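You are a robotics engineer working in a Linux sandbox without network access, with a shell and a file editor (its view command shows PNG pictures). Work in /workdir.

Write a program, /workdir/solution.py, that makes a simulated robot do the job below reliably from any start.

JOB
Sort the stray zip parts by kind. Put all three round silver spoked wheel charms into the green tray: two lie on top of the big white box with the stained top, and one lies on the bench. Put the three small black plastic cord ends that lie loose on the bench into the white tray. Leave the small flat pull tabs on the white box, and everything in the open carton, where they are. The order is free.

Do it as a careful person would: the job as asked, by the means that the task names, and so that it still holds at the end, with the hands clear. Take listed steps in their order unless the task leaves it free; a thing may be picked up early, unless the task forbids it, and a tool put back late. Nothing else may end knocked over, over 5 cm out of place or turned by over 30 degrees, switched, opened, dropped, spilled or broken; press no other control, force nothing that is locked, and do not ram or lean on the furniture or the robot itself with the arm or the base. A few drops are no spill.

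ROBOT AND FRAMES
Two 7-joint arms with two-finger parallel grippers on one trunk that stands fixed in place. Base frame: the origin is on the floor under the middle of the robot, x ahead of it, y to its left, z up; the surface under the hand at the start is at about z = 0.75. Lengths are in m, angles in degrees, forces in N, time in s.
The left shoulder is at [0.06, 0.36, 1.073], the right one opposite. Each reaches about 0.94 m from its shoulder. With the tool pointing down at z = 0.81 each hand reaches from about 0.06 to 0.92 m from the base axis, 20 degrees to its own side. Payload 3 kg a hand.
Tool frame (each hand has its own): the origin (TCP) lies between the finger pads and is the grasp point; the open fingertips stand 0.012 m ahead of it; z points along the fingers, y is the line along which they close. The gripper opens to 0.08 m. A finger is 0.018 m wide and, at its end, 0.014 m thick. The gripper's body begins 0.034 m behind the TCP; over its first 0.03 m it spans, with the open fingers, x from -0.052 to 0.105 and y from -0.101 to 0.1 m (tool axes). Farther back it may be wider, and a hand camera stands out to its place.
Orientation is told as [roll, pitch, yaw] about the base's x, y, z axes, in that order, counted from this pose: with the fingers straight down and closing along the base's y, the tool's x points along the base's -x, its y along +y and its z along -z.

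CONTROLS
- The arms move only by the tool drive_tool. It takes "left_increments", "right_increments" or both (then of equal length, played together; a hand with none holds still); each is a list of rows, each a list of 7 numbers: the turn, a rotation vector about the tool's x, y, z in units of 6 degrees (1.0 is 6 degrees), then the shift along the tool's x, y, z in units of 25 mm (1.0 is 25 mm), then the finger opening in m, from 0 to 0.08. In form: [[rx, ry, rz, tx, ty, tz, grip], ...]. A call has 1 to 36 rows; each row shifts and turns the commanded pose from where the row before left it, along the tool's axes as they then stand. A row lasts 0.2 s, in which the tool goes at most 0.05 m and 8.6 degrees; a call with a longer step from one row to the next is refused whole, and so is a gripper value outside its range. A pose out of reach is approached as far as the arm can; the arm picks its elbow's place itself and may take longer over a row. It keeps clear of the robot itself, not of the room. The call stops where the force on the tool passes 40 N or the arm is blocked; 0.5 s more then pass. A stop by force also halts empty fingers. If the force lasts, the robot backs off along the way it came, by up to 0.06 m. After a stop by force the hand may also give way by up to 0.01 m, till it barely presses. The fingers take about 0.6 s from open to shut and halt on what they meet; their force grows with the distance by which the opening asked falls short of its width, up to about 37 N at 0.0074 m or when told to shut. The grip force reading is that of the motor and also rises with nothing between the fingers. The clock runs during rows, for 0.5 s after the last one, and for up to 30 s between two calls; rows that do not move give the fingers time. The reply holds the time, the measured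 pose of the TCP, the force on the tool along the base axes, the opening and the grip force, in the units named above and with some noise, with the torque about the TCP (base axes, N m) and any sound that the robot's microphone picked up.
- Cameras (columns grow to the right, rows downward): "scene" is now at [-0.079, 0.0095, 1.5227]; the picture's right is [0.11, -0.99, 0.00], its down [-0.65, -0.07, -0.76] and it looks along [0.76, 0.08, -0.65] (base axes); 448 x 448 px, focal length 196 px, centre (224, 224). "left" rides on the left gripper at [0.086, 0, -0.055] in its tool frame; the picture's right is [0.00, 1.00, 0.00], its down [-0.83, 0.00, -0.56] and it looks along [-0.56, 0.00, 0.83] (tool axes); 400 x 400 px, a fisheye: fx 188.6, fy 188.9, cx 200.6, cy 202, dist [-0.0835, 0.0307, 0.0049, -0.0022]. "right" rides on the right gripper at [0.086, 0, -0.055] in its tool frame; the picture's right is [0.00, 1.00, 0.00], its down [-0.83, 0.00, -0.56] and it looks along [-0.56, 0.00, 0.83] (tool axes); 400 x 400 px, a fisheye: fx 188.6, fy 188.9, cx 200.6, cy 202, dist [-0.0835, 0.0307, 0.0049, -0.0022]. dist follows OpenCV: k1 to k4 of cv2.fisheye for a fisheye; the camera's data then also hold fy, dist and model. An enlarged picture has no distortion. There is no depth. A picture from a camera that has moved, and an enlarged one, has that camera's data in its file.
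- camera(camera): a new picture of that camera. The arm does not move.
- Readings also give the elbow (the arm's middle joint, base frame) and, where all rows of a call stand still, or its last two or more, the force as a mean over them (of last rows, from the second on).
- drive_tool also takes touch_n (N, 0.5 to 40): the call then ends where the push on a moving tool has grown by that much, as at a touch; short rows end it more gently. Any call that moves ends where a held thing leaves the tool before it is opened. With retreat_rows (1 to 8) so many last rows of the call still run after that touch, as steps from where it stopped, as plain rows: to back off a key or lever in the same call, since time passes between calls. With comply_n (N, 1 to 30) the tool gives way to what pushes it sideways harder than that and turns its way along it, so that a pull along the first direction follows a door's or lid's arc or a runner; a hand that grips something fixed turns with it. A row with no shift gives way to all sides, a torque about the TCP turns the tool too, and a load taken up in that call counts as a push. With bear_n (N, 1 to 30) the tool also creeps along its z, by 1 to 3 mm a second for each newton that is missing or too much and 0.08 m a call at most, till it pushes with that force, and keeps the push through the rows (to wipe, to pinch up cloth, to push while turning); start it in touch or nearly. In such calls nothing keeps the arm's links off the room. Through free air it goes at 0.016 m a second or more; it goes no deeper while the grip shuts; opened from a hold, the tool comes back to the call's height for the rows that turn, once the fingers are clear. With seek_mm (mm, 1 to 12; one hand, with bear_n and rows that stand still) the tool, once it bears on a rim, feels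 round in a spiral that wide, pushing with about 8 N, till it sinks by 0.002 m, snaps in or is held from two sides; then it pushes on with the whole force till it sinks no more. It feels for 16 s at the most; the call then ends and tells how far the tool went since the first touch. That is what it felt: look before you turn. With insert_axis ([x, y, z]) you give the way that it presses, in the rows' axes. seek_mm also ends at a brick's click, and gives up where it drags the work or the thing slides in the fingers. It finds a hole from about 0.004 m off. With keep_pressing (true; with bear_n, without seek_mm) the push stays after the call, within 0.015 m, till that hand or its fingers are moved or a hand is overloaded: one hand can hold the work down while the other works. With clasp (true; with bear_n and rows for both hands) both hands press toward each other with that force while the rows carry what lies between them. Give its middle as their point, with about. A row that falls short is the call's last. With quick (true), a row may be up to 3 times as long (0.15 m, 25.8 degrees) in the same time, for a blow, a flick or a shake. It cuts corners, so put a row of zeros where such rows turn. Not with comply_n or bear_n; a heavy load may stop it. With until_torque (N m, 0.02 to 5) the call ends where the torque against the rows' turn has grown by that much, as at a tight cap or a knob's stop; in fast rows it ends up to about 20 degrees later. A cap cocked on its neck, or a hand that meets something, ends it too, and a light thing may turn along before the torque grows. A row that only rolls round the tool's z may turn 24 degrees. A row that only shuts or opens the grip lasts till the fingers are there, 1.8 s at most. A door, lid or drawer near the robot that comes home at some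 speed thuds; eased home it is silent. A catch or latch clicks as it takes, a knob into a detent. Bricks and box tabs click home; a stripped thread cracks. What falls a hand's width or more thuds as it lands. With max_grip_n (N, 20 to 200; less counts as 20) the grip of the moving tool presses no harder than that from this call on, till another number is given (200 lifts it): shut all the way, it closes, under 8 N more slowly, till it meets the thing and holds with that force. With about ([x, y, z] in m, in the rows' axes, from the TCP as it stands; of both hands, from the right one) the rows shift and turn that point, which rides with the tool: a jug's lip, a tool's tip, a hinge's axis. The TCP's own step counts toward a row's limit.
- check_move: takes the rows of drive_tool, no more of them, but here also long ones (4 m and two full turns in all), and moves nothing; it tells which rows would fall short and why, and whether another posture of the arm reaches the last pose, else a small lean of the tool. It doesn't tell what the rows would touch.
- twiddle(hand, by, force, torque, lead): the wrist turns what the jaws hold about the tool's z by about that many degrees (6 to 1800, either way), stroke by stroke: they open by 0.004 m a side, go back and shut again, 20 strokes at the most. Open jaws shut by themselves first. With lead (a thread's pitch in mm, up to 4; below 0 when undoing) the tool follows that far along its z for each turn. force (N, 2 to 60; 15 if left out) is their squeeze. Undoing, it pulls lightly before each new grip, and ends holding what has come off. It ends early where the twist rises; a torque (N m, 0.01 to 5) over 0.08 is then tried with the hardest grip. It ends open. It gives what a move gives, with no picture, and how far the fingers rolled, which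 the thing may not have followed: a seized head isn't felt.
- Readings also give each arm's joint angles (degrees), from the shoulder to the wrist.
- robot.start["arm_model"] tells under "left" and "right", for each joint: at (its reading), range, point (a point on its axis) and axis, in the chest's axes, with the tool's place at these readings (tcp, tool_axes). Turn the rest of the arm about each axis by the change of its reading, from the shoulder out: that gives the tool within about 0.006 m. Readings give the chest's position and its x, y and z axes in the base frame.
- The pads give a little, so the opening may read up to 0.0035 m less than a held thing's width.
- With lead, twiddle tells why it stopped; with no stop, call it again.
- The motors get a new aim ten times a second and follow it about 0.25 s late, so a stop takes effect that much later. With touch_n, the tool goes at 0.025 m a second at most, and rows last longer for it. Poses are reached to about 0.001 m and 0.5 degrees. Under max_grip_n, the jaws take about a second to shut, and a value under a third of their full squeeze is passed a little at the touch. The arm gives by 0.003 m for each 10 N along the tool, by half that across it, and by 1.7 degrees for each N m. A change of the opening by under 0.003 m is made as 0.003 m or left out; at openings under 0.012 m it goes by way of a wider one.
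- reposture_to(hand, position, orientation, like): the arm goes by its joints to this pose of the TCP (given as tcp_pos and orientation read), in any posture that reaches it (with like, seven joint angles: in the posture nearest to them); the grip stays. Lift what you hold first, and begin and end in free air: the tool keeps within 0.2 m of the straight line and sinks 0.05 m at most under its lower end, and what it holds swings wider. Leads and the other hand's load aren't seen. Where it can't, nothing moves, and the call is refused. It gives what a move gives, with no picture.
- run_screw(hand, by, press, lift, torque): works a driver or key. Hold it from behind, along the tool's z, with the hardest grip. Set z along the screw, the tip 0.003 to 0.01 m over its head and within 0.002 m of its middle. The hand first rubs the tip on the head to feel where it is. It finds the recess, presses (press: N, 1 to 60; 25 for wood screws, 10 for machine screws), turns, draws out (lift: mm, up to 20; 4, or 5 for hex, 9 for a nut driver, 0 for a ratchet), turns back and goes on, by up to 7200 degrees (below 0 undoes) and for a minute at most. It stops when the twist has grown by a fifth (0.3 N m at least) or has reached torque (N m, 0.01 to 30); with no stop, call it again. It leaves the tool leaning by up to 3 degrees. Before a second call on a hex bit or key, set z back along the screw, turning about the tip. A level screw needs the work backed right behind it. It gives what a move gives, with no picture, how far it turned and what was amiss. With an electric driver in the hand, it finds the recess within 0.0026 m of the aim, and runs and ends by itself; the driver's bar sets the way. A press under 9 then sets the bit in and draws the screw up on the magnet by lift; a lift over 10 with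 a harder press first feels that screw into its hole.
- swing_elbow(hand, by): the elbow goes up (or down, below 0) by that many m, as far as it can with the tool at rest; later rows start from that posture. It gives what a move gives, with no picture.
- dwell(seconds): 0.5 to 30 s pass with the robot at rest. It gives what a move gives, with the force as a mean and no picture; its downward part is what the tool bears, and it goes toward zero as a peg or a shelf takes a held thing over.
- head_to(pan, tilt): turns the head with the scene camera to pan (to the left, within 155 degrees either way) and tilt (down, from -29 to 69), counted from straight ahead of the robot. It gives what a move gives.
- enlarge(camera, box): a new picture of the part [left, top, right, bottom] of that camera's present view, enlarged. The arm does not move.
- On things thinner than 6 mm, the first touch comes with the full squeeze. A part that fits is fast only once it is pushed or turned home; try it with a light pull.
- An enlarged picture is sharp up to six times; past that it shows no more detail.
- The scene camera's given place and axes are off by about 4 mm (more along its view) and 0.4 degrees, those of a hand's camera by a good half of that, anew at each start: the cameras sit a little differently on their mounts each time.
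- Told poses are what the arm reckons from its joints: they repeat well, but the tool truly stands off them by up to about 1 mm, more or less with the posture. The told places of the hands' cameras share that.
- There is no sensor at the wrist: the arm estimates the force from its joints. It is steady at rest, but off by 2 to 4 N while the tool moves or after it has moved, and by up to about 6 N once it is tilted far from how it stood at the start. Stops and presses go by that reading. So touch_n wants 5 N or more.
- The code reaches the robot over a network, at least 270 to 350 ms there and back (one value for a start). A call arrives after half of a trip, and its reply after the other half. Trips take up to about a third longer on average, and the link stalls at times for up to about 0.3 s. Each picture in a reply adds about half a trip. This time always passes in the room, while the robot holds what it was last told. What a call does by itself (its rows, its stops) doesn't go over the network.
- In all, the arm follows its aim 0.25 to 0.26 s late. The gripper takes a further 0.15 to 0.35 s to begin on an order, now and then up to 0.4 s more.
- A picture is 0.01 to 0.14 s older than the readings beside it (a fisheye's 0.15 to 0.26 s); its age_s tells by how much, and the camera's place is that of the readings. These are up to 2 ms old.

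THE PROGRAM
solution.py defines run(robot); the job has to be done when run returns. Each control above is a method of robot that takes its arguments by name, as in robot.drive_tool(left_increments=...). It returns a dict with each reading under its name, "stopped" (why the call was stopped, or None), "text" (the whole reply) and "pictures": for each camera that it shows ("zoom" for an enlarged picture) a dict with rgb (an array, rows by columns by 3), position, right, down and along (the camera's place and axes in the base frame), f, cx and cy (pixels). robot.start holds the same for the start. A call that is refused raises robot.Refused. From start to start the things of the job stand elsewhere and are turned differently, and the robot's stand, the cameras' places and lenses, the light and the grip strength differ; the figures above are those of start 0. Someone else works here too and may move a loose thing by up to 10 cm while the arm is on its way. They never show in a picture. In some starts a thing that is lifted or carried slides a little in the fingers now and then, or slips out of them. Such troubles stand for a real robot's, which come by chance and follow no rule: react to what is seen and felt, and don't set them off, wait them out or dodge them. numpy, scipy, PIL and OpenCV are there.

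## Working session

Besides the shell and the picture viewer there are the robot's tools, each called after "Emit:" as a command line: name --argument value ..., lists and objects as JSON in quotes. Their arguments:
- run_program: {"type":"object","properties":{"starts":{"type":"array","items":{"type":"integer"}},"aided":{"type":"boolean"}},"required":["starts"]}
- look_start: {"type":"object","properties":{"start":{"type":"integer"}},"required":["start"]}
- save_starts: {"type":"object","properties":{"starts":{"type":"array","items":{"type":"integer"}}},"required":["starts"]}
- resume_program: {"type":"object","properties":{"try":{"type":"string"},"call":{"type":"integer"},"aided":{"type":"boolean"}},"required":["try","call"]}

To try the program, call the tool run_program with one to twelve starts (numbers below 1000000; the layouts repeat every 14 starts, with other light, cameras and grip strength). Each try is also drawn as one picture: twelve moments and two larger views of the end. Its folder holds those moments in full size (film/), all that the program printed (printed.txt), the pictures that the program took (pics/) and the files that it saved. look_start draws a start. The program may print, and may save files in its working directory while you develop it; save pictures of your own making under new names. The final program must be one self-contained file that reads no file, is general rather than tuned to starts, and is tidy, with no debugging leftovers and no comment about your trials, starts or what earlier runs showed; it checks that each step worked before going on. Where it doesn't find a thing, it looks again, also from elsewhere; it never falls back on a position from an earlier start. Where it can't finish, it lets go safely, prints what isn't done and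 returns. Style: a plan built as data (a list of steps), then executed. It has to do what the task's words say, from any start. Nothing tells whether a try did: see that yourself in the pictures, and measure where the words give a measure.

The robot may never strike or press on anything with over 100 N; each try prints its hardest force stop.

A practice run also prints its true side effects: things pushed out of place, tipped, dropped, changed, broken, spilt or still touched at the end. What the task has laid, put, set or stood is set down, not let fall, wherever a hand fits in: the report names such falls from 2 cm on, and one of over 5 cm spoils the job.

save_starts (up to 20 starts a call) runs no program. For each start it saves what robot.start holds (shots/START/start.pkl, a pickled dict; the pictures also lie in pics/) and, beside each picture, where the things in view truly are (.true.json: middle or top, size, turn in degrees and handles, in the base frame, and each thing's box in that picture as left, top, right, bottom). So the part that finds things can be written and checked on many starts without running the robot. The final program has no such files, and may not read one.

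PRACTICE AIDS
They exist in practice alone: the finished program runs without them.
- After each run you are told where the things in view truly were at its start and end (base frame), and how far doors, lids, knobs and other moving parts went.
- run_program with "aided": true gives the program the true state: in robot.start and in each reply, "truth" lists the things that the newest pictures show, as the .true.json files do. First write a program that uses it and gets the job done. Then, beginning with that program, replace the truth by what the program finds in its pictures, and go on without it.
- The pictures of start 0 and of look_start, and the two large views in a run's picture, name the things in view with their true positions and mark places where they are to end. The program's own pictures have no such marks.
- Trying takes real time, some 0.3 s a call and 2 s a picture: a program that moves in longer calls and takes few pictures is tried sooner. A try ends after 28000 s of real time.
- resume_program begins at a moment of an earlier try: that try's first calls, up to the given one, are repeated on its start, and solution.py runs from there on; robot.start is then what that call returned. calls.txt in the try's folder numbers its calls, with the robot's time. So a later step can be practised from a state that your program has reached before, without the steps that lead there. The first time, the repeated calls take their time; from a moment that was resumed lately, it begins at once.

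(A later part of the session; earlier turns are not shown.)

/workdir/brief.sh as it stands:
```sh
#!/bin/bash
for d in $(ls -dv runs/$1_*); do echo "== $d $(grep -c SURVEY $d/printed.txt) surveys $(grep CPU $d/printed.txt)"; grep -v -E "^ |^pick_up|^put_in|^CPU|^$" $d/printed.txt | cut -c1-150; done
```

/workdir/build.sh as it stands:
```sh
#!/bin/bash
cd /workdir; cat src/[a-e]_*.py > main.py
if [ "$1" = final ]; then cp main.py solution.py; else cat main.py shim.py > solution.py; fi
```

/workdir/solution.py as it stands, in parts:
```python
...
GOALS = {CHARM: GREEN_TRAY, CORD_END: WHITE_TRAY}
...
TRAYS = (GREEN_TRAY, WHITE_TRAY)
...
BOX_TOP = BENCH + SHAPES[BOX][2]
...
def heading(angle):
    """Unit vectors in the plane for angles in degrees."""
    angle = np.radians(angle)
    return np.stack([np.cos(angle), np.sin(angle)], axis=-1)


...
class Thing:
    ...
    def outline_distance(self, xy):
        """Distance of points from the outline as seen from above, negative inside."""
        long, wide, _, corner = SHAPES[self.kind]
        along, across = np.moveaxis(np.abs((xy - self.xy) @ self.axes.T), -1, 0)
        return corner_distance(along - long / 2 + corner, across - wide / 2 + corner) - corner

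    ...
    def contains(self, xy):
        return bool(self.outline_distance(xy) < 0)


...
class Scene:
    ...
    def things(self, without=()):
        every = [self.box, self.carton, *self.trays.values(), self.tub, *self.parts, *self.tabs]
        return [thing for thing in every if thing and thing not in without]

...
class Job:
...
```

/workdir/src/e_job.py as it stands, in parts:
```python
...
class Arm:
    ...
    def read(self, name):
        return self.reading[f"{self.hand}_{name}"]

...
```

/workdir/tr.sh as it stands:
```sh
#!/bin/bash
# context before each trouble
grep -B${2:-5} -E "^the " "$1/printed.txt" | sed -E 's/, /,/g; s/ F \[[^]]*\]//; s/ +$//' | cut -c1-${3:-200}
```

Emit:
run_program --starts '[70,71,72,73,74,76,77,78,80,81,82,83]' --aided true

```text
start 70: the program ran to its end; ended at 388 s after 156 calls; force stops 0; side effects: none; picture: runs/015_start70/film.png
truly, at the start (base frame, m): wheel charm middle [0.835, -0.05, 0.842], turned -122.0 degrees; green sorting tray middle [0.495, 0.142, 0.763], turned -135.0 degrees; wheel charm middle [0.899, 0.001, 0.842], turned 89.0 degrees; wheel charm middle [0.52, 0.259, 0.752], turned 36.0 degrees; cord end middle [0.602, 0.198, 0.755], turned -153.0 degrees; white sorting tray middle [0.515, -0.223, 0.763], turned 151.0 degrees; cord end middle [0.609, -0.048, 0.755], turned 15.0 degrees; cord end middle [0.631, -0.005, 0.755], turned 156.0 degrees; roll of small bags middle [0.72, 0.332, 0.773], turned 4.0 degrees; roll of small bags middle [0.723, 0.297, 0.773], turned 4.0 degrees; roll of small bags middle [0.725, 0.263, 0.773], turned 4.0 degrees; roll of small bags middle [0.716, 0.323, 0.761], turned 4.0 degrees; roll of small bags middle [0.714, 0.34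, 0.761], turned 4.0 degrees; roll of small bags middle [0.726, 0.246, 0.773], turned 4.0 degrees; roll of small bags middle [0.72, 0.306, 0.761], turned 4.0 degrees; roll of small bags middle [0.716, 0.357, 0.761], turned 4.0 degrees
truly, at the end (base frame, m): wheel charm middle [0.476, 0.12, 0.756], turned -61.0 degrees; green sorting tray middle [0.496, 0.142, 0.763], turned -135.0 degrees; wheel charm middle [0.51, 0.131, 0.756], turned 63.0 degrees; wheel charm middle [0.517, 0.165, 0.756], turned -50.0 degrees; cord end middle [0.488, -0.206, 0.759], turned 166.0 degrees; white sorting tray middle [0.516, -0.224, 0.763], turned 151.0 degrees; cord end middle [0.544, -0.237, 0.759], turned -14.0 degrees; cord end middle [0.514, -0.232, 0.759], turned 151.0 degrees

start 71: the program ran to its end; ended at 333 s after 133 calls; force stops 0; side effects: none; picture: runs/015_start71/film.png
truly, at the start (base frame, m): wheel charm middle [0.907, 0.081, 0.842], turned 130.0 degrees; green sorting tray middle [0.503, 0.21, 0.763], turned 4.0 degrees; wheel charm middle [0.607, 0.255, 0.752], turned 89.0 degrees; white sorting tray middle [0.56, -0.22, 0.763], turned -45.0 degrees; cord end middle [0.532, 0.03, 0.755], turned -69.0 degrees; cord end middle [0.61, 0.107, 0.755], turned -138.0 degrees; roll of small bags middle [0.723, 0.297, 0.773], turned 4.0 degrees; roll of small bags middle [0.72, 0.332, 0.773], turned 4.0 degrees; roll of small bags middle [0.725, 0.263, 0.773], turned 4.0 degrees; roll of small bags middle [0.726, 0.246, 0.773], turned 4.0 degrees; roll of small bags middle [0.716, 0.323, 0.761], turned 4.0 degrees; roll of small bags middle [0.714, 0.34, 0.761], turned 4.0 degrees; roll of small bags middle [0.72, 0.306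, 0.761], turned 4.0 degrees; roll of small bags middle [0.722, 0.272, 0.761], turned 4.0 degrees; roll of small bags middle [0.72, 0.254, 0.761], turned 4.0 degrees; roll of small bags middle [0.723, 0.289, 0.761], turned 4.0 degrees
truly, at the end (base frame, m): wheel charm middle [0.502, 0.195, 0.756], turned -122.0 degrees; green sorting tray middle [0.503, 0.21, 0.763], turned 4.0 degrees; wheel charm middle [0.472, 0.208, 0.756], turned 21.0 degrees; wheel charm middle [0.535, 0.211, 0.756], turned 92.0 degrees; cord end middle [0.574, -0.209, 0.759], turned -134.0 degrees; white sorting tray middle [0.56, -0.221, 0.763], turned -44.0 degrees; cord end middle [0.58, -0.242, 0.759], turned -59.0 degrees

start 72: the program ran to its end; ended at 338 s after 138 calls; force stops 0; side effects: none; picture: runs/015_start72/film.png
truly, at the start (base frame, m): wheel charm middle [0.77, -0.122, 0.842], turned -176.0 degrees; green sorting tray middle [0.567, 0.138, 0.763], turned 5.0 degrees; wheel charm middle [0.921, -0.072, 0.842], turned 68.0 degrees; wheel charm middle [0.573, 0.044, 0.752], turned 17.0 degrees; cord end middle [0.619, 0.004, 0.755], turned 175.0 degrees; white sorting tray middle [0.607, -0.143, 0.763], turned -173.0 degrees; cord end middle [0.552, -0.034, 0.755], turned 13.0 degrees; cord end middle [0.65, -0.064, 0.755], turned 170.0 degrees; roll of small bags middle [0.726, 0.246, 0.773], turned 4.0 degrees; roll of small bags middle [0.725, 0.263, 0.773], turned 4.0 degrees; roll of small bags middle [0.723, 0.297, 0.773], turned 4.0 degrees; roll of small bags middle [0.72, 0.254, 0.761], turned 4.0 degrees; roll of small bags middle [0.722, 0.237, 0.761], turned 4.0 degrees; roll of small bags middle [0.722, 0.272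, 0.761], turned 4.0 degrees; roll of small bags middle [0.72, 0.332, 0.773], turned 4.0 degrees; roll of small bags middle [0.723, 0.289, 0.761], turned 4.0 degrees
truly, at the end (base frame, m): wheel charm middle [0.534, 0.134, 0.756], turned -94.0 degrees; green sorting tray middle [0.567, 0.138, 0.763], turned 5.0 degrees; wheel charm middle [0.57, 0.134, 0.758], turned -4.0 degrees; wheel charm middle [0.599, 0.143, 0.756], turned 78.0 degrees; cord end middle [0.635, -0.139, 0.759], turned 172.0 degrees; white sorting tray middle [0.607, -0.143, 0.763], turned -173.0 degrees; cord end middle [0.58, -0.145, 0.759], turned -7.0 degrees; cord end middle [0.604, -0.126, 0.759], turned -165.0 degrees
truly, parts that move: tape reel turns from 0 (shut) to 360 (open) degrees: -0 at the start, -0 to -0 on the way, -0 at the end

start 73: the program ran to its end; ended at 375 s after 150 calls; force stops 0; side effects: none; picture: runs/015_start73/film.png
truly, at the start (base frame, m): wheel charm middle [0.771, -0.137, 0.842], turned -62.0 degrees; green sorting tray middle [0.496, 0.304, 0.763], turned 132.0 degrees; wheel charm middle [0.848, -0.13, 0.842], turned -98.0 degrees; wheel charm middle [0.628, 0.176, 0.752], turned 153.0 degrees; cord end middle [0.613, -0.116, 0.755], turned 15.0 degrees; white sorting tray middle [0.501, -0.092, 0.763], turned -91.0 degrees; cord end middle [0.516, 0.095, 0.755], turned 125.0 degrees; roll of small bags middle [0.726, 0.246, 0.773], turned 4.0 degrees; roll of small bags middle [0.725, 0.263, 0.773], turned 4.0 degrees; roll of small bags middle [0.722, 0.237, 0.761], turned 4.0 degrees; roll of small bags middle [0.723, 0.297, 0.773], turned 4.0 degrees; roll of small bags middle [0.72, 0.254, 0.761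], turned 4.0 degrees; roll of small bags middle [0.722, 0.272, 0.761], turned 4.0 degrees; roll of small bags middle [0.723, 0.289, 0.761], turned 4.0 degrees; roll of small bags middle [0.72, 0.332, 0.773], turned 4.0 degrees; roll of small bags middle [0.72, 0.306, 0.761], turned 4.0 degrees
truly, at the end (base frame, m): wheel charm middle [0.475, 0.327, 0.756], turned 140.0 degrees; green sorting tray middle [0.496, 0.304, 0.763], turned 132.0 degrees; wheel charm middle [0.485, 0.292, 0.756], turned -30.0 degrees; wheel charm middle [0.519, 0.279, 0.756], turned 75.0 degrees; cord end middle [0.501, -0.06, 0.759], turned 74.0 degrees; white sorting tray middle [0.501, -0.092, 0.763], turned -91.0 degrees; cord end middle [0.502, -0.126, 0.759], turned 104.0 degrees; cord end middle [0.503, -0.092, 0.759], turned 59.0 degrees

start 74: the program ran to its end; ended at 331 s after 136 calls; force stops 0; side effects: none; picture: runs/015_start74/film.png
truly, at the start (base frame, m): wheel charm middle [0.867, 0.007, 0.842], turned 95.0 degrees; green sorting tray middle [0.556, 0.211, 0.763], turned -71.0 degrees; wheel charm middle [0.905, -0.127, 0.842], turned 180.0 degrees; wheel charm middle [0.703, -0.082, 0.752], turned -95.0 degrees; cord end middle [0.59, 0.077, 0.755], turned -98.0 degrees; white sorting tray middle [0.626, -0.145, 0.763], turned 90.0 degrees; cord end middle [0.611, 0.003, 0.755], turned -114.0 degrees; cord end middle [0.627, 0.042, 0.755], turned -156.0 degrees; roll of small bags middle [0.773, 0.298, 0.773], turned 4.0 degrees; roll of small bags middle [0.775, 0.264, 0.773], turned 4.0 degrees; roll of small bags middle [0.776, 0.246, 0.773], turned 4.0 degrees; roll of small bags middle [0.77, 0.332, 0.773], turned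 4.0 degrees; roll of small bags middle [0.77, 0.255, 0.761], turned 4.0 degrees; roll of small bags middle [0.766, 0.323, 0.761], turned 4.0 degrees; roll of small bags middle [0.772, 0.272, 0.761], turned 4.0 degrees; roll of small bags middle [0.77, 0.306, 0.761], turned 4.0 degrees
truly, at the end (base frame, m): wheel charm middle [0.544, 0.24, 0.756], turned -142.0 degrees; green sorting tray middle [0.556, 0.212, 0.763], turned -71.0 degrees; wheel charm middle [0.558, 0.213, 0.759], turned 129.0 degrees; wheel charm middle [0.566, 0.183, 0.756], turned 157.0 degrees; cord end middle [0.624, -0.18, 0.759], turned -104.0 degrees; white sorting tray middle [0.626, -0.145, 0.763], turned 91.0 degrees; cord end middle [0.625, -0.114, 0.759], turned -104.0 degrees; cord end middle [0.644, -0.16, 0.759], turned -164.0 degrees

start 76: the program ran to its end; ended at 328 s after 139 calls; force stops 0; side effects: none; picture: runs/015_start76/film.png
truly, at the start (base frame, m): wheel charm middle [0.946, -0.148, 0.842], turned -29.0 degrees; green sorting tray middle [0.508, 0.201, 0.763], turned 161.0 degrees; wheel charm middle [0.779, -0.104, 0.842], turned 85.0 degrees; wheel charm middle [0.632, 0.088, 0.752], turned 139.0 degrees; cord end middle [0.533, 0.103, 0.755], turned -104.0 degrees; white sorting tray middle [0.578, -0.23, 0.763], turned 42.0 degrees; cord end middle [0.559, 0.068, 0.755], turned -107.0 degrees; cord end middle [0.52, -0.013, 0.755], turned -123.0 degrees; roll of small bags middle [0.726, 0.246, 0.773], turned 4.0 degrees; roll of small bags middle [0.725, 0.263, 0.773], turned 4.0 degrees; roll of small bags middle [0.722, 0.237, 0.761], turned 4.0 degrees; roll of small bags middle [0.72, 0.254, 0.761], turned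 4.0 degrees; roll of small bags middle [0.723, 0.297, 0.773], turned 4.0 degrees; roll of small bags middle [0.722, 0.272, 0.761], turned 4.0 degrees; roll of small bags middle [0.723, 0.289, 0.761], turned 4.0 degrees; roll of small bags middle [0.72, 0.332, 0.773], turned 4.0 degrees
truly, at the end (base frame, m): wheel charm middle [0.506, 0.201, 0.758], turned -11.0 degrees; green sorting tray middle [0.508, 0.201, 0.763], turned 161.0 degrees; wheel charm middle [0.54, 0.188, 0.756], turned 127.0 degrees; wheel charm middle [0.478, 0.212, 0.756], turned 123.0 degrees; cord end middle [0.604, -0.207, 0.759], turned -152.0 degrees; white sorting tray middle [0.578, -0.23, 0.763], turned 42.0 degrees; cord end middle [0.566, -0.214, 0.759], turned -61.0 degrees; cord end middle [0.557, -0.248, 0.759], turned 58.0 degrees
truly, parts that move: tape reel turns from 0 (shut) to 360 (open) degrees: -0 at the start, -0 to -0 on the way, -0 at the end

start 77: the program ran to its end; ended at 466 s after 186 calls; force stops 0; side effects: none; picture: runs/015_start77/film.png
truly, at the start (base frame, m): wheel charm middle [0.886, -0.013, 0.842], turned -60.0 degrees; green sorting tray middle [0.533, 0.27, 0.763], turned -98.0 degrees; wheel charm middle [0.778, 0.059, 0.842], turned -78.0 degrees; wheel charm middle [0.62, -0.087, 0.752], turned 45.0 degrees; cord end middle [0.612, -0.237, 0.755], turned -45.0 degrees; white sorting tray middle [0.516, -0.043, 0.763], turned 74.0 degrees; cord end middle [0.654, -0.001, 0.755], turned 123.0 degrees; cord end middle [0.6, 0.124, 0.755], turned 26.0 degrees; roll of small bags middle [0.725, 0.263, 0.773], turned 4.0 degrees; roll of small bags middle [0.723, 0.297, 0.773], turned 4.0 degrees; roll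 of small bags middle [0.726, 0.246, 0.773], turned 4.0 degrees; roll of small bags middle [0.72, 0.332, 0.773], turned 4.0 degrees; roll of small bags middle [0.72, 0.254, 0.761], turned 4.0 degrees; roll of small bags middle [0.722, 0.272, 0.761], turned 4.0 degrees; roll of small bags middle [0.722, 0.237, 0.761], turned 4.0 degrees; roll of small bags middle [0.723, 0.289, 0.761], turned 4.0 degrees
truly, at the end (base frame, m): wheel charm middle [0.553, 0.269, 0.756], turned -89.0 degrees; green sorting tray middle [0.534, 0.27, 0.763], turned -98.0 degrees; wheel charm middle [0.538, 0.303, 0.756], turned -176.0 degrees; wheel charm middle [0.53, 0.241, 0.756], turned 21.0 degrees; cord end middle [0.524, -0.011, 0.759], turned 59.0 degrees; white sorting tray middle [0.517, -0.043, 0.763], turned 74.0 degrees; cord end middle [0.534, -0.047, 0.759], turned 163.0 degrees; cord end middle [0.508, -0.072, 0.759], turned 59.0 degrees
truly, parts that move: tape reel turns from 0 (shut) to 360 (open) degrees: -0 at the start, -0 to -0 on the way, -0 at the end

start 78: the program ran to its end; ended at 334 s after 134 calls; force stops 0; side effects: none; picture: runs/015_start78/film.png
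truly, at the start (base frame, m): green sorting tray middle [0.511, 0.187, 0.763], turned 108.0 degrees; wheel charm middle [0.836, -0.06, 0.842], turned -38.0 degrees; wheel charm middle [0.641, -0.008, 0.752], turned -35.0 degrees; cord end middle [0.606, 0.106, 0.755], turned -41.0 degrees; white sorting tray middle [0.497, -0.174, 0.763], turned -49.0 degrees; cord end middle [0.649, -0.055, 0.755], turned 99.0 degrees; cord end middle [0.558, -0.016, 0.755], turned -156.0 degrees; roll of small bags middle [0.726, 0.246, 0.773], turned 4.0 degrees; roll of small bags middle [0.725, 0.263, 0.773], turned 4.0 degrees; roll of small bags middle [0.722, 0.237, 0.761], turned 4.0 degrees; roll of small bags middle [0.72, 0.254, 0.761], turned 4.0 degrees; roll of small bags middle [0.723, 0.297, 0.773], turned 4.0 degrees; roll of small bags middle [0.722, 0.272, 0.761], turned 4.0 degrees; roll of small bags middle [0.723, 0.289, 0.761], turned 4.0 degrees; roll of small bags middle [0.72, 0.306, 0.761], turned 4.0 degrees; roll of small bags middle [0.72, 0.332, 0.773], turned 4.0 degrees
truly, at the end (base frame, m): wheel charm middle [0.511, 0.188, 0.758], turned 63.0 degrees; green sorting tray middle [0.511, 0.187, 0.763], turned 108.0 degrees; wheel charm middle [0.502, 0.219, 0.756], turned -108.0 degrees; wheel charm middle [0.52, 0.156, 0.756], turned -70.0 degrees; cord end middle [0.521, -0.199, 0.759], turned -49.0 degrees; white sorting tray middle [0.497, -0.174, 0.763], turned -49.0 degrees; cord end middle [0.496, -0.172, 0.759], turned 116.0 degrees; cord end middle [0.475, -0.151, 0.759], turned 147.0 degrees

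start 80: the program ran to its end; ended at 321 s after 130 calls; force stops 0; side effects: none; picture: runs/015_start80/film.png
truly, at the start (base frame, m): wheel charm middle [0.892, -0.089, 0.842], turned -46.0 degrees; green sorting tray middle [0.533, 0.243, 0.763], turned -53.0 degrees; wheel charm middle [0.819, -0.009, 0.842], turned -7.0 degrees; wheel charm middle [0.499, -0.185, 0.752], turned -19.0 degrees; cord end middle [0.515, -0.02, 0.755], turned -46.0 degrees; white sorting tray middle [0.626, -0.097, 0.763], turned 125.0 degrees; cord end middle [0.622, -0.197, 0.755], turned -36.0 degrees; cord end middle [0.56, 0.015, 0.755], turned -20.0 degrees; roll of small bags middle [0.725, 0.214, 0.773], turned 4.0 degrees; roll of small bags middle [0.726, 0.196, 0.773], turned 4.0 degrees; roll of small bags middle [0.723, 0.248, 0.773], turned 4.0 degrees; roll of small bags middle [0.72, 0.205, 0.761], turned 4.0 degrees; roll of small bags middle [0.72, 0.282, 0.773], turned 4.0 degrees; roll of small bags middle [0.722, 0.222, 0.761], turned 4.0 degrees; roll of small bags middle [0.722, 0.187, 0.761], turned 4.0 degrees; roll of small bags middle [0.723, 0.239, 0.761], turned 4.0 degrees
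truly, at the end (base frame, m): wheel charm middle [0.52, 0.236, 0.758], turned -36.0 degrees; green sorting tray middle [0.533, 0.243, 0.763], turned -53.0 degrees; wheel charm middle [0.552, 0.222, 0.756], turned -66.0 degrees; wheel charm middle [0.517, 0.268, 0.756], turned -75.0 degrees; cord end middle [0.611, -0.068, 0.759], turned -55.0 degrees; white sorting tray middle [0.626, -0.096, 0.763], turned 125.0 degrees
truly, parts that move: tape reel turns from 0 (shut) to 360 (open) degrees: -0 at the start, -0 to -0 on the way, -0 at the end

start 81: the program ran to its end; ended at 388 s after 156 calls; force stops 0; side effects: none; picture: runs/015_start81/film.png
truly, at the start (base frame, m): wheel charm middle [0.882, 0.028, 0.842], turned -98.0 degrees; green sorting tray middle [0.558, 0.243, 0.763], turned 75.0 degrees; wheel charm middle [0.882, -0.118, 0.842], turned 158.0 degrees; wheel charm middle [0.621, 0.09, 0.752], turned -136.0 degrees; cord end middle [0.547, 0.064, 0.755], turned 23.0 degrees; white sorting tray middle [0.513, -0.039, 0.763], turned 87.0 degrees; cord end middle [0.642, -0.004, 0.755], turned -62.0 degrees; cord end middle [0.59, -0.12, 0.755], turned -20.0 degrees; zip pull tab middle [0.841, -0.218, 0.841], turned -20.0 degrees; roll of small bags middle [0.723, 0.248, 0.773], turned 4.0 degrees; roll of small bags middle [0.725, 0.214, 0.773], turned 4.0 degrees; roll of small bags middle [0.726, 0.196, 0.773], turned 4.0 degrees; roll of small bags middle [0.72, 0.282, 0.773], turned 4.0 degrees; roll of small bags middle [0.722, 0.222, 0.761], turned 4.0 degrees; roll of small bags middle [0.72, 0.205, 0.761], turned 4.0 degrees; roll of small bags middle [0.723, 0.239, 0.761], turned 4.0 degrees
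truly, at the end (base frame, m): wheel charm middle [0.574, 0.222, 0.758], turned -87.0 degrees; green sorting tray middle [0.557, 0.243, 0.763], turned 75.0 degrees; wheel charm middle [0.561, 0.258, 0.756], turned 159.0 degrees; wheel charm middle [0.549, 0.214, 0.756], turned -171.0 degrees; cord end middle [0.512, -0.068, 0.759], turned 72.0 degrees; white sorting tray middle [0.514, -0.039, 0.763], turned 87.0 degrees; cord end middle [0.496, -0.035, 0.759], turned -18.0 degrees; cord end middle [0.518, -0.008, 0.759], turned -78.0 degrees
truly, parts that move: tape reel turns from 0 (shut) to 360 (open) degrees: -0 at the start, -0 to -0 on the way, -0 at the end

start 82: the program ran to its end; ended at 324 s after 135 calls; force stops 0; side effects: none; picture: runs/015_start82/film.png
truly, at the start (base frame, m): wheel charm middle [0.865, 0.029, 0.842], turned 60.0 degrees; green sorting tray middle [0.598, 0.164, 0.763], turned -169.0 degrees; wheel charm middle [0.902, -0.163, 0.842], turned 170.0 degrees; wheel charm middle [0.596, -0.076, 0.752], turned 15.0 degrees; cord end middle [0.684, -0.201, 0.755], turned -4.0 degrees; white sorting tray middle [0.559, -0.299, 0.763], turned 11.0 degrees; cord end middle [0.692, -0.133, 0.755], turned -160.0 degrees; cord end middle [0.57, 0.077, 0.755], turned -110.0 degrees; roll of small bags middle [0.776, 0.196, 0.773], turned 4.0 degrees; roll of small bags middle [0.775, 0.213, 0.773], turned 4.0 degrees; roll of small bags middle [0.772, 0.187, 0.761], turned 4.0 degrees; roll of small bags middle [0.77, 0.204, 0.761], turned 4.0 degrees; roll of small bags middle [0.772, 0.222, 0.761], turned 4.0 degrees; roll of small bags middle [0.773, 0.247, 0.773], turned 4.0 degrees; roll of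 small bags middle [0.773, 0.239, 0.761], turned 4.0 degrees; roll of small bags middle [0.77, 0.256, 0.761], turned 4.0 degrees
truly, at the end (base frame, m): wheel charm middle [0.63, 0.169, 0.756], turned 83.0 degrees; green sorting tray middle [0.598, 0.164, 0.763], turned -169.0 degrees; wheel charm middle [0.6, 0.16, 0.759], turned -178.0 degrees; wheel charm middle [0.571, 0.157, 0.756], turned 23.0 degrees; cord end middle [0.586, -0.29, 0.759], turned -4.0 degrees; white sorting tray middle [0.559, -0.3, 0.763], turned 11.0 degrees; cord end middle [0.547, -0.322, 0.759], turned -80.0 degrees; cord end middle [0.522, -0.305, 0.759], turned -154.0 degrees

start 83: the program ran to its end; ended at 335 s after 135 calls; force stops 0; side effects: none; picture: runs/015_start83/film.png
truly, at the start (base frame, m): wheel charm middle [0.858, 0.011, 0.842], turned -144.0 degrees; green sorting tray middle [0.52, 0.147, 0.763], turned -179.0 degrees; wheel charm middle [0.772, -0.001, 0.842], turned -98.0 degrees; wheel charm middle [0.512, 0.055, 0.752], turned 52.0 degrees; cord end middle [0.621, 0.08, 0.755], turned 54.0 degrees; white sorting tray middle [0.616, -0.121, 0.763], turned -12.0 degrees; cord end middle [0.608, 0.193, 0.755], turned -59.0 degrees; cord end middle [0.57, 0.268, 0.755], turned 108.0 degrees; roll of small bags middle [0.723, 0.297, 0.773], turned 4.0 degrees; roll of small bags middle [0.725, 0.263, 0.773], turned 4.0 degrees; roll of small bags middle [0.726, 0.246, 0.773], turned 4.0 degrees; roll of small bags middle [0.72, 0.332, 0.773], turned 4.0 degrees; roll of small bags middle [0.72, 0.254, 0.761], turned 4.0 degrees; roll of small bags middle [0.722, 0.272, 0.761], turned 4.0 degrees; roll of small bags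 middle [0.716, 0.323, 0.761], turned 4.0 degrees; roll of small bags middle [0.722, 0.237, 0.761], turned 4.0 degrees
truly, at the end (base frame, m): wheel charm middle [0.519, 0.131, 0.756], turned -34.0 degrees; green sorting tray middle [0.52, 0.147, 0.763], turned -179.0 degrees; wheel charm middle [0.551, 0.148, 0.756], turned -95.0 degrees; wheel charm middle [0.49, 0.147, 0.756], turned -10.0 degrees; cord end middle [0.619, -0.101, 0.759], turned -116.0 degrees; white sorting tray middle [0.617, -0.122, 0.763], turned -12.0 degrees; cord end middle [0.649, -0.13, 0.759], turned -111.0 degrees; cord end middle [0.588, -0.117, 0.759], turned 75.0 degrees
```

```bash
cd /workdir; ./brief.sh 015; for s in 70 73 77 81; do echo == $s; ./tr.sh runs/015_start$s 4 220; done; for s in 71 80; do grep -h "parts" runs/015_start$s/printed.txt | tail -1; done
```

```text
== runs/015_start70 3 surveys CPU 124 WALL 698
the wheel charm slipped out of the right hand
done: the charms are in the green tray and the cord ends in the white tray
== runs/015_start71 2 surveys CPU 101 WALL 607
done: the charms are in the green tray and the cord ends in the white tray
== runs/015_start72 2 surveys CPU 103 WALL 641
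done: the charms are in the green tray and the cord ends in the white tray
== runs/015_start73 2 surveys CPU 122 WALL 699
sliding the wheel charm closer
done: the charms are in the green tray and the cord ends in the white tray
== runs/015_start74 2 surveys CPU 109 WALL 633
sliding the wheel charm closer
done: the charms are in the green tray and the cord ends in the white tray
== runs/015_start76 2 surveys CPU 97 WALL 619
sliding the wheel charm closer
done: the charms are in the green tray and the cord ends in the white tray
== runs/015_start77 4 surveys CPU 148 WALL 750
the wheel charm slipped out of the right hand
the right arm was stopped in row 7 (right hand): the held thing left the tool; the commanded pose is now the measured one
the wheel charm slipped out of the right hand
done: the charms are in the green tray and the cord ends in the white tray
== runs/015_start78 2 surveys CPU 94 WALL 615
done: the charms are in the green tray and the cord ends in the white tray
== runs/015_start80 2 surveys CPU 104 WALL 610
done: the charms are in the green tray and the cord ends in the white tray
== runs/015_start81 3 surveys CPU 119 WALL 656
the left arm was stopped in row 3 (left hand): the held thing left the tool; the commanded pose is now the measured one
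the wheel charm slipped out of the left hand
done: the charms are in the green tray and the cord ends in the white tray
== runs/015_start82 2 surveys CPU 91 WALL 578
done: the charms are in the green tray and the cord ends in the white tray
== runs/015_start83 2 surveys CPU 102 WALL 593
done: the charms are in the green tray and the cord ends in the white tray
== 70
   #56 t153.9 r 2 - [0.8972,0.0001,0.8546] [0.0,45.7,-168.7] w 0.0312 e -0.228 q [26,81,-7,36,-15,19,-152]
   #57 t155.3 r 3 - [0.8967,-0.0003,0.8885] [0.1,45.6,-168.7] w 0.0312 e -0.225 q [26,73,-6,45,-16,18,-152]
put_in_tray: wheel charm,right hand
   #58 t160.4 r 21 - [0.5395,0.1097,0.823] [-0.2,35.3,-176.5] w 0.0 e -0.099 q [82,45,-39,115,-18,5,-108] stopped in row 17 (right hand): the held thing left the tool
the wheel charm slipped out of the right hand
== 73
== 77
   #21 t59.2 r 3 - [0.62,-0.0852,0.7974] [-0.1,-0.1,152.0] w 0.0314 e -0.298 q [8,38,18,109,-19,35,-113]
put_in_tray: wheel charm,right hand
   #22 t61.1 r swing - [0.62,-0.0846,0.7978] [-0.2,0.0,152.0] w 0.0314 e -0.262 q [21,37,5,110,-5,34,-122]
   #23 t66.0 r 17 - [0.4813,0.3148,0.8084] [0.3,0.1,126.2] w 0.0 e -0.086 q [56,70,4,44,-4,66,-67] stopped in row 17 (right hand): the held thing left the tool
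the wheel charm slipped out of the right hand
--
   #81 t222.1 r 2 - [0.8863,-0.0131,0.8556] [-0.1,33.8,-163.4] w 0.0314 e -0.251 q [14,78,23,38,-37,34,-160]
   #82 t223.6 r 3 - [0.8861,-0.0123,0.8896] [-0.1,33.7,-163.4] w 0.0314 e -0.256 q [13,73,24,42,-37,36,-159]
put_in_tray: wheel charm,right hand
   #83 t226.3 r 22 - [0.76,0.0761,0.881] [0.4,33.7,-170.4] w 0.02 e -0.224 q [24,53,11,76,-48,27,-123] stopped in row 7 (right hand): the held thing left the tool
the right arm was stopped in row 7 (right hand): the held thing left the tool; the commanded pose is now the measured one
   #84 t227.9 r swing - [0.7596,0.0765,0.881] [0.4,33.7,-170.3] w 0.0 e -0.224 q [24,53,12,76,-48,27,-123]
   #85 t231.4 r 13 - [0.563,0.0594,0.8029] [-0.1,24.1,-166.8] w 0.0 e -0.221 q [30,38,7,112,-59,15,-103]
the wheel charm slipped out of the right hand
== 81
   #16 t56.1 l 7 T [0.6222,0.0922,0.7656] [-0.1,-0.3,4.3] w 0.049 e 0.261 q [20,40,5,109,-7,30,34]
   #17 t58.3 l 9 T [0.6221,0.0919,0.763] [0.0,0.0,4.6] w 0.049 e 0.26 q [20,41,5,109,-7,31,34] stopped in row 7 (left hand): touch
   #18 t60.4 l 2 - [0.6221,0.0919,0.763] [0.0,0.0,4.6] w 0.0313 e 0.26 q [20,41,5,109,-7,31,34]
   #19 t62.1 l 3 - [0.6214,0.0925,0.7979] [0.0,0.1,4.6] w 0.0214 e 0.267 q [20,36,6,110,-6,34,34] stopped in row 3 (left hand): the held thing left the tool
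the left arm was stopped in row 3 (left hand): the held thing left the tool; the commanded pose is now the measured one
   #20 t65.6 l 9 - [0.4399,0.0589,0.7978] [-0.1,0.0,4.6] w 0.0 e 0.256 q [30,21,7,139,-7,20,48]
the wheel charm slipped out of the left hand
   parts [('cord d', 0.5391, -0.2037, 152, 0.754, 0.75), ('cord d', 0.5795, -0.2455, 125, 0.754, 0.71), ('wheelm', 0.5378, 0.2097, 0, 0.754, 0.7), ('cord d', 0.574, -0.212, -140, 0.754, 0.69), ('wheelm', 0.5041, 0.1935, 0, 0.754, 0.66), ('wheelm', 0.474, 0.2076, 0, 0.754, 0.56)]
   parts [('cord d', 0.6068, -0.1069, -167, 0.754, 0.74), ('cord d', 0.6379, -0.119, 133, 0.754, 0.72), ('cord d', 0.6032, -0.0686, 137, 0.754, 0.71), ('wheelm', 0.5156, 0.2365, 0, 0.754, 0.68), ('wheelm', 0.5462, 0.2206, 0, 0.754, 0.68), ('wheelm', 0.5132, 0.268, 0, 0.754, 0.68)]
```

View /workdir/runs/015_start80/film.png

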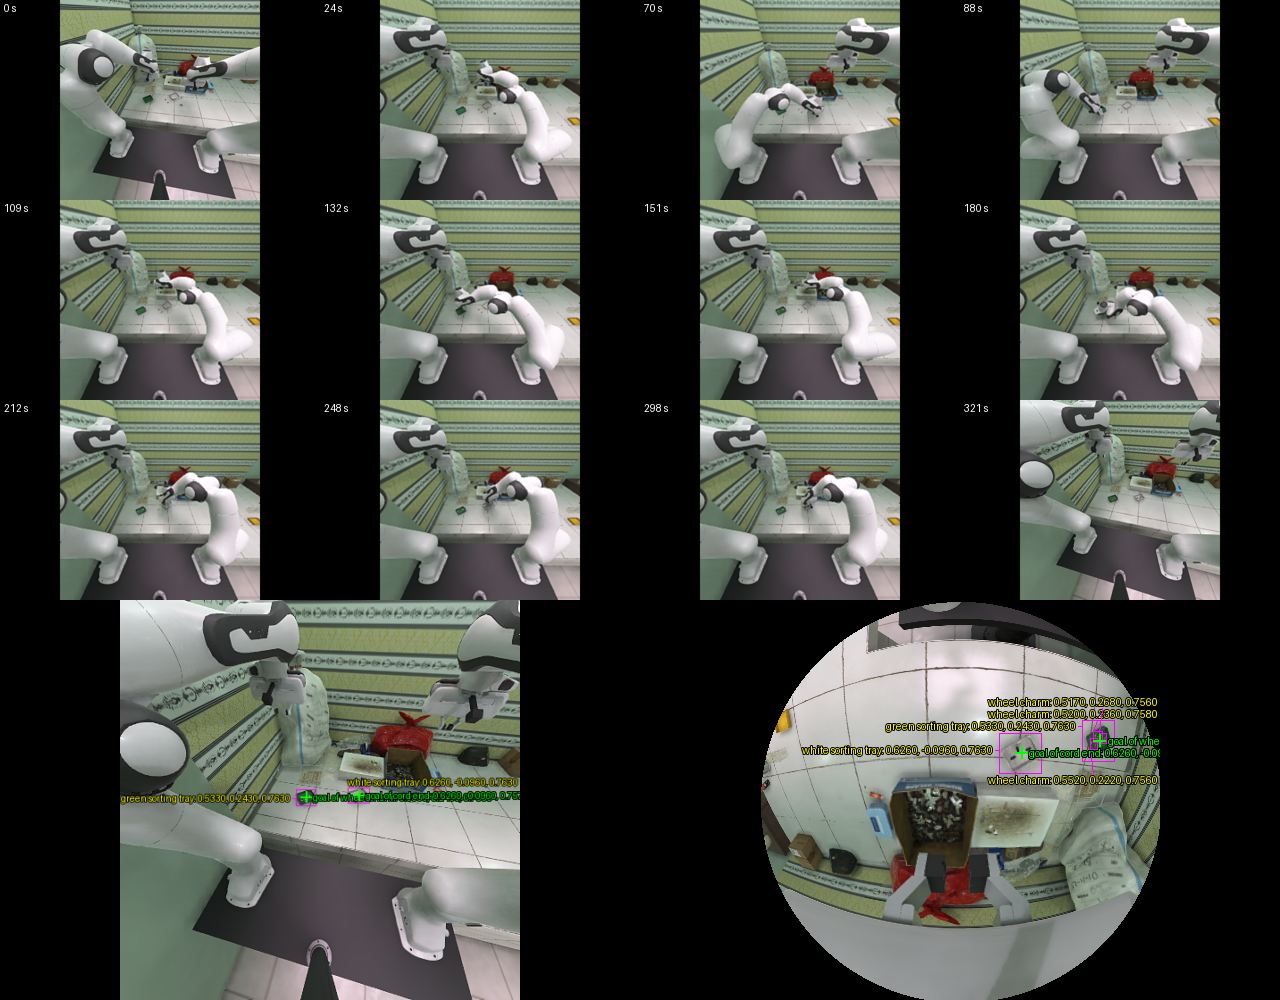

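```bash
cd /workdir && cat > t23.py <<'E'
import re,glob,ast,numpy as np
for d in sorted(glob.glob('runs/01[0-5]_*/printed.txt')):
    L=open(d).read().split('\n'); step=None
    for i,l in enumerate(L):
        if re.match(r'pick_up|put_|slide',l): step=l
        m=re.match(r'  LOOK #(\d+) \S+ \[\s*(\S+)\s+(\S+)\s*\] (.*)',l)
        if m and step and not step.startswith('put_on'):
            xy=np.array([float(m[2]),float(m[3])]); seen=ast.literal_eval(m[4])
            g=min([np.hypot(s[1]-xy[0],s[2]-xy[1]) for s in seen] or [9])
            if g>.022: print(d[5:-12],step,m[1],xy,round(g,3))
E
python t23.py | head -40
```

```text
010_start6 put_in_tray: wheel charm, right hand 98 [0.5109 0.2004] 0.03
011_start1 put_in_tray: wheel charm, right hand 38 [0.502 0.212] 0.029
011_start1 put_in_tray: wheel charm, left hand 58 [0.5035 0.21  ] 0.031
011_start10 put_in_tray: wheel charm, right hand 68 [0.532  0.2455] 0.028
011_start10 put_in_tray: cord end, left hand 86 [ 0.6305 -0.0955] 0.059
011_start10 put_in_tray: cord end, left hand 88 [ 0.6455 -0.038 ] 9
011_start10 put_in_tray: cord end, left hand 92 [ 0.6495 -0.0355] 9
011_start11 put_in_tray: wheel charm, left hand 65 [0.559 0.256] 0.025
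011_start11 put_in_tray: wheel charm, left hand 67 [0.559 0.256] 0.025
011_start13 put_in_tray: cord end, right hand 123 [ 0.6095 -0.117 ] 0.024
011_start13 put_in_tray: cord end, right hand 127 [ 0.6145 -0.1205] 0.029
011_start2 slide_closer: wheel charm, right hand 85 [ 0.8637 -0.0683] 0.06
011_start2 put_in_tray: wheel charm, right hand 96 [0.5635 0.141 ] 0.032
011_start2 put_in_tray: wheel charm, right hand 98 [0.5635 0.141 ] 0.032
011_start4 put_in_tray: cord end, right hand 91 [ 0.6284 -0.1111] 0.037
011_start7 put_in_tray: wheel charm, right hand 65 [0.5315 0.268 ] 0.027
011_start7 put_in_tray: wheel charm, right hand 70 [0.537 0.268] 0.027
011_start7 put_in_tray: cord end, right hand 101 [ 0.5125 -0.039 ] 0.03
011_start8 pick_up: wheel charm, left hand 14 [ 0.6594 -0.0153] 0.022
011_start8 put_in_tray: wheel charm, left hand 55 [0.511 0.183] 0.031
011_start8 put_in_tray: cord end, left hand 74 [ 0.5145 -0.1835] 0.023
012_start34 put_in_tray: cord end, right hand 98 [ 0.5849 -0.2256] 0.025
013_start44 put_in_tray: cord end, left hand 99 [ 0.608  -0.1575] 0.102
013_start62 slide_closer: wheel charm, right hand 53 [ 0.9189 -0.0733] 0.034
```

```bash
cd /workdir && cat > shim_move.py <<'E'

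_rng=np.random.default_rng(int(_tm.time()*1000)%100000); _done=set()
def _nudge(s,t,extra=()):
    sc=s.scene
    for _ in range(300):
        d=_rng.uniform(.06,.1)*heading(_rng.uniform(0,360)); xy=t.xy+d
        r=.075 if t.kind in TRAYS else .025
        if t.foot==BOX_TOP: ok=sc.box.outline_distance(xy)<-.02 and xy[0]<.9 and sc.carton.outline_distance(xy)>.06
        else: ok=xy[0]>.44 and abs(xy[1])<.35 and all(o.outline_distance(xy)>r for o in sc.things(without=[t,*extra]) if o.foot<BOX_TOP and (o.kind not in GOALS or t.kind in GOALS))
        if ok:
            print('NUDGE',t.kind,t.xy.round(3),d.round(3))
            for o in(t,*extra): o.xy=o.xy+d
            return
_pu=Job.pick_up
def _pu2(s,hand,part):
    _T['pu']=_T.get('pu',0)+1
    if _T['pu']<=6: _nudge(s,part)
    return _pu(s,hand,part)
Job.pick_up=_pu2
_pt=Job.put_in_tray
def _pt2(s,hand,part):
    _T['pt']=_T.get('pt',0)+1
    tray=s.scene.trays[GOALS[part.kind]]
    if _T['pt']<=6: _nudge(s,tray,[p for p in s.scene.parts if p.foot<BOX_TOP and tray.contains(p.xy)])
    return _pt(s,hand,part)
Job.put_in_tray=_pt2
E
./build.sh; cat shim_move.py >> solution.py; python -c "import solution"
```

```text
(no output)
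```

Emit:
run_program --starts '[84,86,88,89,91,95]' --aided true

```text
start 84: the program ran to its end; ended at 406 s after 161 calls; force stops 0; side effects: none; picture: runs/016_start84/film.png
truly, at the start (base frame, m): wheel charm middle [0.835, -0.05, 0.842], turned -122.0 degrees; green sorting tray middle [0.495, 0.142, 0.763], turned -135.0 degrees; wheel charm middle [0.899, 0.001, 0.842], turned 89.0 degrees; wheel charm middle [0.52, 0.259, 0.752], turned 36.0 degrees; cord end middle [0.602, 0.198, 0.755], turned -153.0 degrees; white sorting tray middle [0.515, -0.223, 0.763], turned 151.0 degrees; cord end middle [0.609, -0.048, 0.755], turned 15.0 degrees; cord end middle [0.631, -0.005, 0.755], turned 156.0 degrees; roll of small bags middle [0.725, 0.263, 0.773], turned 4.0 degrees; roll of small bags middle [0.726, 0.246, 0.773], turned 4.0 degrees; roll of small bags middle [0.723, 0.297, 0.773], turned 4.0 degrees; roll of small bags middle [0.72, 0.332, 0.773], turned 4.0 degrees; roll of small bags middle [0.72, 0.254, 0.761], turned 4.0 degrees; roll of small bags middle [0.722, 0.272, 0.761], turned 4.0 degrees; roll of small bags middle [0.722, 0.237, 0.761], turned 4.0 degrees; roll of small bags middle [0.723, 0.289, 0.761], turned 4.0 degrees
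truly, at the end (base frame, m): wheel charm middle [0.474, 0.12, 0.756], turned -63.0 degrees; green sorting tray middle [0.495, 0.141, 0.763], turned -135.0 degrees; wheel charm middle [0.48, 0.155, 0.756], turned 28.0 degrees; wheel charm middle [0.517, 0.166, 0.756], turned 58.0 degrees; cord end middle [0.542, -0.236, 0.759], turned 166.0 degrees; white sorting tray middle [0.515, -0.224, 0.763], turned 151.0 degrees; cord end middle [0.488, -0.207, 0.759], turned -14.0 degrees; cord end middle [0.506, -0.238, 0.759], turned -119.0 degrees

start 86: the program ran to its end; ended at 421 s after 164 calls; force stops 0; side effects: none; picture: runs/016_start86/film.png
truly, at the start (base frame, m): wheel charm middle [0.77, -0.122, 0.842], turned -176.0 degrees; green sorting tray middle [0.567, 0.138, 0.763], turned 5.0 degrees; wheel charm middle [0.573, 0.044, 0.752], turned 17.0 degrees; cord end middle [0.619, 0.004, 0.755], turned 175.0 degrees; white sorting tray middle [0.607, -0.143, 0.763], turned -173.0 degrees; cord end middle [0.552, -0.034, 0.755], turned 13.0 degrees; cord end middle [0.65, -0.064, 0.755], turned 170.0 degrees; roll of small bags middle [0.726, 0.246, 0.773], turned 4.0 degrees; roll of small bags middle [0.725, 0.264, 0.773], turned 4.0 degrees; roll of small bags middle [0.722, 0.237, 0.761], turned 4.0 degrees; roll of small bags middle [0.72, 0.255, 0.761], turned 4.0 degrees; roll of small bags middle [0.723, 0.298, 0.773], turned 4.0 degrees; roll of small bags middle [0.722, 0.272, 0.761], turned 4.0 degrees; roll of small bags middle [0.723, 0.289, 0.761], turned 4.0 degrees; flat zip bag middle [0.76, 0.147, 0.75], its own corners [[0.784, 0.158, 0.75], [0.758, 0.173, 0.75], [0.737, 0.137, 0.75], [0.763, 0.122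, 0.75]], 100% lying open; roll of small bags middle [0.72, 0.306, 0.761], turned 4.0 degrees
truly, at the end (base frame, m): wheel charm middle [0.538, 0.139, 0.756], turned -103.0 degrees; green sorting tray middle [0.567, 0.138, 0.763], turned 5.0 degrees; wheel charm middle [0.568, 0.122, 0.756], turned -23.0 degrees; wheel charm middle [0.6, 0.137, 0.756], turned 79.0 degrees; cord end middle [0.64, -0.138, 0.759], turned 172.0 degrees; white sorting tray middle [0.607, -0.143, 0.763], turned -173.0 degrees; cord end middle [0.578, -0.15, 0.759], turned -8.0 degrees; cord end middle [0.606, -0.123, 0.759], turned -132.0 degrees
truly, parts that move: tape reel turns from 0 (shut) to 360 (open) degrees: -0 at the start, -0 to -0 on the way, -0 at the end

start 88: the program ran to its end; ended at 546 s after 213 calls; force stops 0; side effects: none; picture: runs/016_start88/film.png
truly, at the start (base frame, m): wheel charm middle [0.867, 0.007, 0.842], turned 94.0 degrees; green sorting tray middle [0.556, 0.211, 0.763], turned -72.0 degrees; wheel charm middle [0.905, -0.127, 0.842], turned 180.0 degrees; wheel charm middle [0.703, -0.082, 0.752], turned -95.0 degrees; cord end middle [0.59, 0.077, 0.755], turned -98.0 degrees; white sorting tray middle [0.626, -0.145, 0.763], turned 90.0 degrees; cord end middle [0.611, 0.003, 0.755], turned -114.0 degrees; cord end middle [0.627, 0.042, 0.755], turned -156.0 degrees; roll of small bags middle [0.776, 0.246, 0.773], turned 4.0 degrees; roll of small bags middle [0.775, 0.263, 0.773], turned 4.0 degrees; roll of small bags middle [0.773, 0.297, 0.773], turned 4.0 degrees; roll of small bags middle [0.772, 0.237, 0.761], turned 4.0 degrees; roll of small bags middle [0.77, 0.254, 0.761], turned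 4.0 degrees; roll of small bags middle [0.772, 0.272, 0.761], turned 4.0 degrees; roll of small bags middle [0.77, 0.332, 0.773], turned 4.0 degrees; roll of small bags middle [0.773, 0.289, 0.761], turned 4.0 degrees
truly, at the end (base frame, m): wheel charm middle [0.545, 0.242, 0.756], turned 7.0 degrees; green sorting tray middle [0.556, 0.211, 0.763], turned -72.0 degrees; wheel charm middle [0.537, 0.205, 0.756], turned 166.0 degrees; wheel charm middle [0.566, 0.181, 0.756], turned 114.0 degrees; cord end middle [0.634, -0.165, 0.759], turned -76.0 degrees; white sorting tray middle [0.626, -0.144, 0.763], turned 91.0 degrees; cord end middle [0.632, -0.106, 0.759], turned -105.0 degrees; cord end middle [0.612, -0.135, 0.759], turned 180.0 degrees

start 89: the program ran to its end; ended at 512 s after 186 calls; force stops 0; side effects: none; picture: runs/016_start89/film.png
truly, at the start (base frame, m): wheel charm middle [0.783, 0.033, 0.842], turned -6.0 degrees; green sorting tray middle [0.565, 0.218, 0.763], turned -103.0 degrees; wheel charm middle [0.779, -0.045, 0.842], turned -122.0 degrees; wheel charm middle [0.651, -0.075, 0.752], turned 137.0 degrees; cord end middle [0.574, 0.082, 0.755], turned 75.0 degrees; white sorting tray middle [0.606, -0.22, 0.763], turned -125.0 degrees; cord end middle [0.641, -0.042, 0.755], turned -26.0 degrees; cord end middle [0.623, 0.009, 0.755], turned 80.0 degrees; roll of small bags middle [0.726, 0.246, 0.773], turned 4.0 degrees; roll of small bags middle [0.725, 0.263, 0.773], turned 4.0 degrees; roll of small bags middle [0.722, 0.237, 0.761], turned 4.0 degrees; roll of small bags middle [0.72, 0.254, 0.761], turned 4.0 degrees; roll of small bags middle [0.723, 0.297, 0.773], turned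 4.0 degrees; roll of small bags middle [0.722, 0.272, 0.761], turned 4.0 degrees; roll of small bags middle [0.723, 0.289, 0.761], turned 4.0 degrees; roll of small bags middle [0.72, 0.306, 0.761], turned 4.0 degrees
truly, at the end (base frame, m): wheel charm middle [0.584, 0.212, 0.758], turned 167.0 degrees; green sorting tray middle [0.565, 0.218, 0.763], turned -103.0 degrees; wheel charm middle [0.567, 0.234, 0.756], turned 77.0 degrees; wheel charm middle [0.556, 0.187, 0.756], turned 97.0 degrees; cord end middle [0.587, -0.245, 0.759], turned 40.0 degrees; white sorting tray middle [0.606, -0.22, 0.763], turned -125.0 degrees; cord end middle [0.613, -0.225, 0.759], turned -5.0 degrees; cord end middle [0.617, -0.19, 0.759], turned 25.0 degrees

start 91: the program ran to its end; ended at 438 s after 174 calls; force stops 0; side effects: none; picture: runs/016_start91/film.png
truly, at the start (base frame, m): wheel charm middle [0.886, -0.013, 0.842], turned -60.0 degrees; green sorting tray middle [0.533, 0.27, 0.763], turned -98.0 degrees; wheel charm middle [0.778, 0.059, 0.842], turned -78.0 degrees; wheel charm middle [0.62, -0.087, 0.752], turned 45.0 degrees; cord end middle [0.612, -0.237, 0.755], turned -45.0 degrees; white sorting tray middle [0.516, -0.043, 0.763], turned 74.0 degrees; cord end middle [0.6, 0.124, 0.755], turned 26.0 degrees; roll of small bags middle [0.726, 0.246, 0.773], turned 4.0 degrees; roll of small bags middle [0.725, 0.263, 0.773], turned 4.0 degrees; roll of small bags middle [0.722, 0.237, 0.761], turned 4.0 degrees; roll of small bags middle [0.72, 0.254, 0.761], turned 4.0 degrees; roll of small bags middle [0.722, 0.272, 0.761], turned 4.0 degrees; roll of small bags middle [0.723, 0.297, 0.773], turned 4.0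 degrees; roll of small bags middle [0.723, 0.289, 0.761], turned 4.0 degrees; roll of small bags middle [0.72, 0.306, 0.761], turned 4.0 degrees; roll of small bags middle [0.72, 0.332, 0.773], turned 4.0 degrees
truly, at the end (base frame, m): wheel charm middle [0.55, 0.27, 0.756], turned -44.0 degrees; green sorting tray middle [0.534, 0.27, 0.763], turned -98.0 degrees; wheel charm middle [0.539, 0.302, 0.756], turned 20.0 degrees; wheel charm middle [0.53, 0.24, 0.756], turned 153.0 degrees; cord end middle [0.525, -0.01, 0.759], turned 59.0 degrees; white sorting tray middle [0.516, -0.043, 0.763], turned 74.0 degrees; cord end middle [0.5, -0.042, 0.759], turned 149.0 degrees; cord end middle [0.509, -0.072, 0.759], turned 59.0 degrees

start 95: the program ran to its end; ended at 399 s after 161 calls; force stops 0; side effects: none; picture: runs/016_start95/film.png
truly, at the start (base frame, m): wheel charm middle [0.882, 0.028, 0.842], turned -98.0 degrees; green sorting tray middle [0.558, 0.243, 0.763], turned 75.0 degrees; wheel charm middle [0.882, -0.118, 0.842], turned 158.0 degrees; wheel charm middle [0.621, 0.09, 0.752], turned -136.0 degrees; cord end middle [0.547, 0.064, 0.755], turned 23.0 degrees; white sorting tray middle [0.513, -0.039, 0.763], turned 87.0 degrees; cord end middle [0.642, -0.004, 0.755], turned -62.0 degrees; cord end middle [0.59, -0.12, 0.755], turned -20.0 degrees; roll of small bags middle [0.72, 0.282, 0.773], turned 4.0 degrees; roll of small bags middle [0.723, 0.247, 0.773], turned 4.0 degrees; roll of small bags middle [0.714, 0.29, 0.761], turned 4.0 degrees; roll of small bags middle [0.716, 0.307, 0.761], turned 4.0 degrees; roll of small bags middle [0.717, 0.324, 0.761], turned 4.0 degrees; roll of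 small bags middle [0.716, 0.273, 0.761], turned 4.0 degrees; clear box lid middle [0.73, 0.421, 0.787], turned to 184.0 degrees (shut 0.0, open 184.0); roll of small bags middle [0.72, 0.256, 0.761], turned 4.0 degrees
truly, at the end (base frame, m): wheel charm middle [0.564, 0.272, 0.756], turned 139.0 degrees; green sorting tray middle [0.558, 0.242, 0.763], turned 75.0 degrees; wheel charm middle [0.541, 0.248, 0.756], turned 132.0 degrees; wheel charm middle [0.552, 0.213, 0.756], turned -81.0 degrees; cord end middle [0.517, -0.007, 0.759], turned -78.0 degrees; white sorting tray middle [0.514, -0.039, 0.763], turned 87.0 degrees; cord end middle [0.494, -0.04, 0.759], turned -3.0 degrees; cord end middle [0.515, -0.069, 0.759], turned -78.0 degrees
truly, parts that move: clear box lid turns from 0 (shut) to 184 (open) degrees: 184 at the start, 184 to 184 on the way, 184 at the end
```

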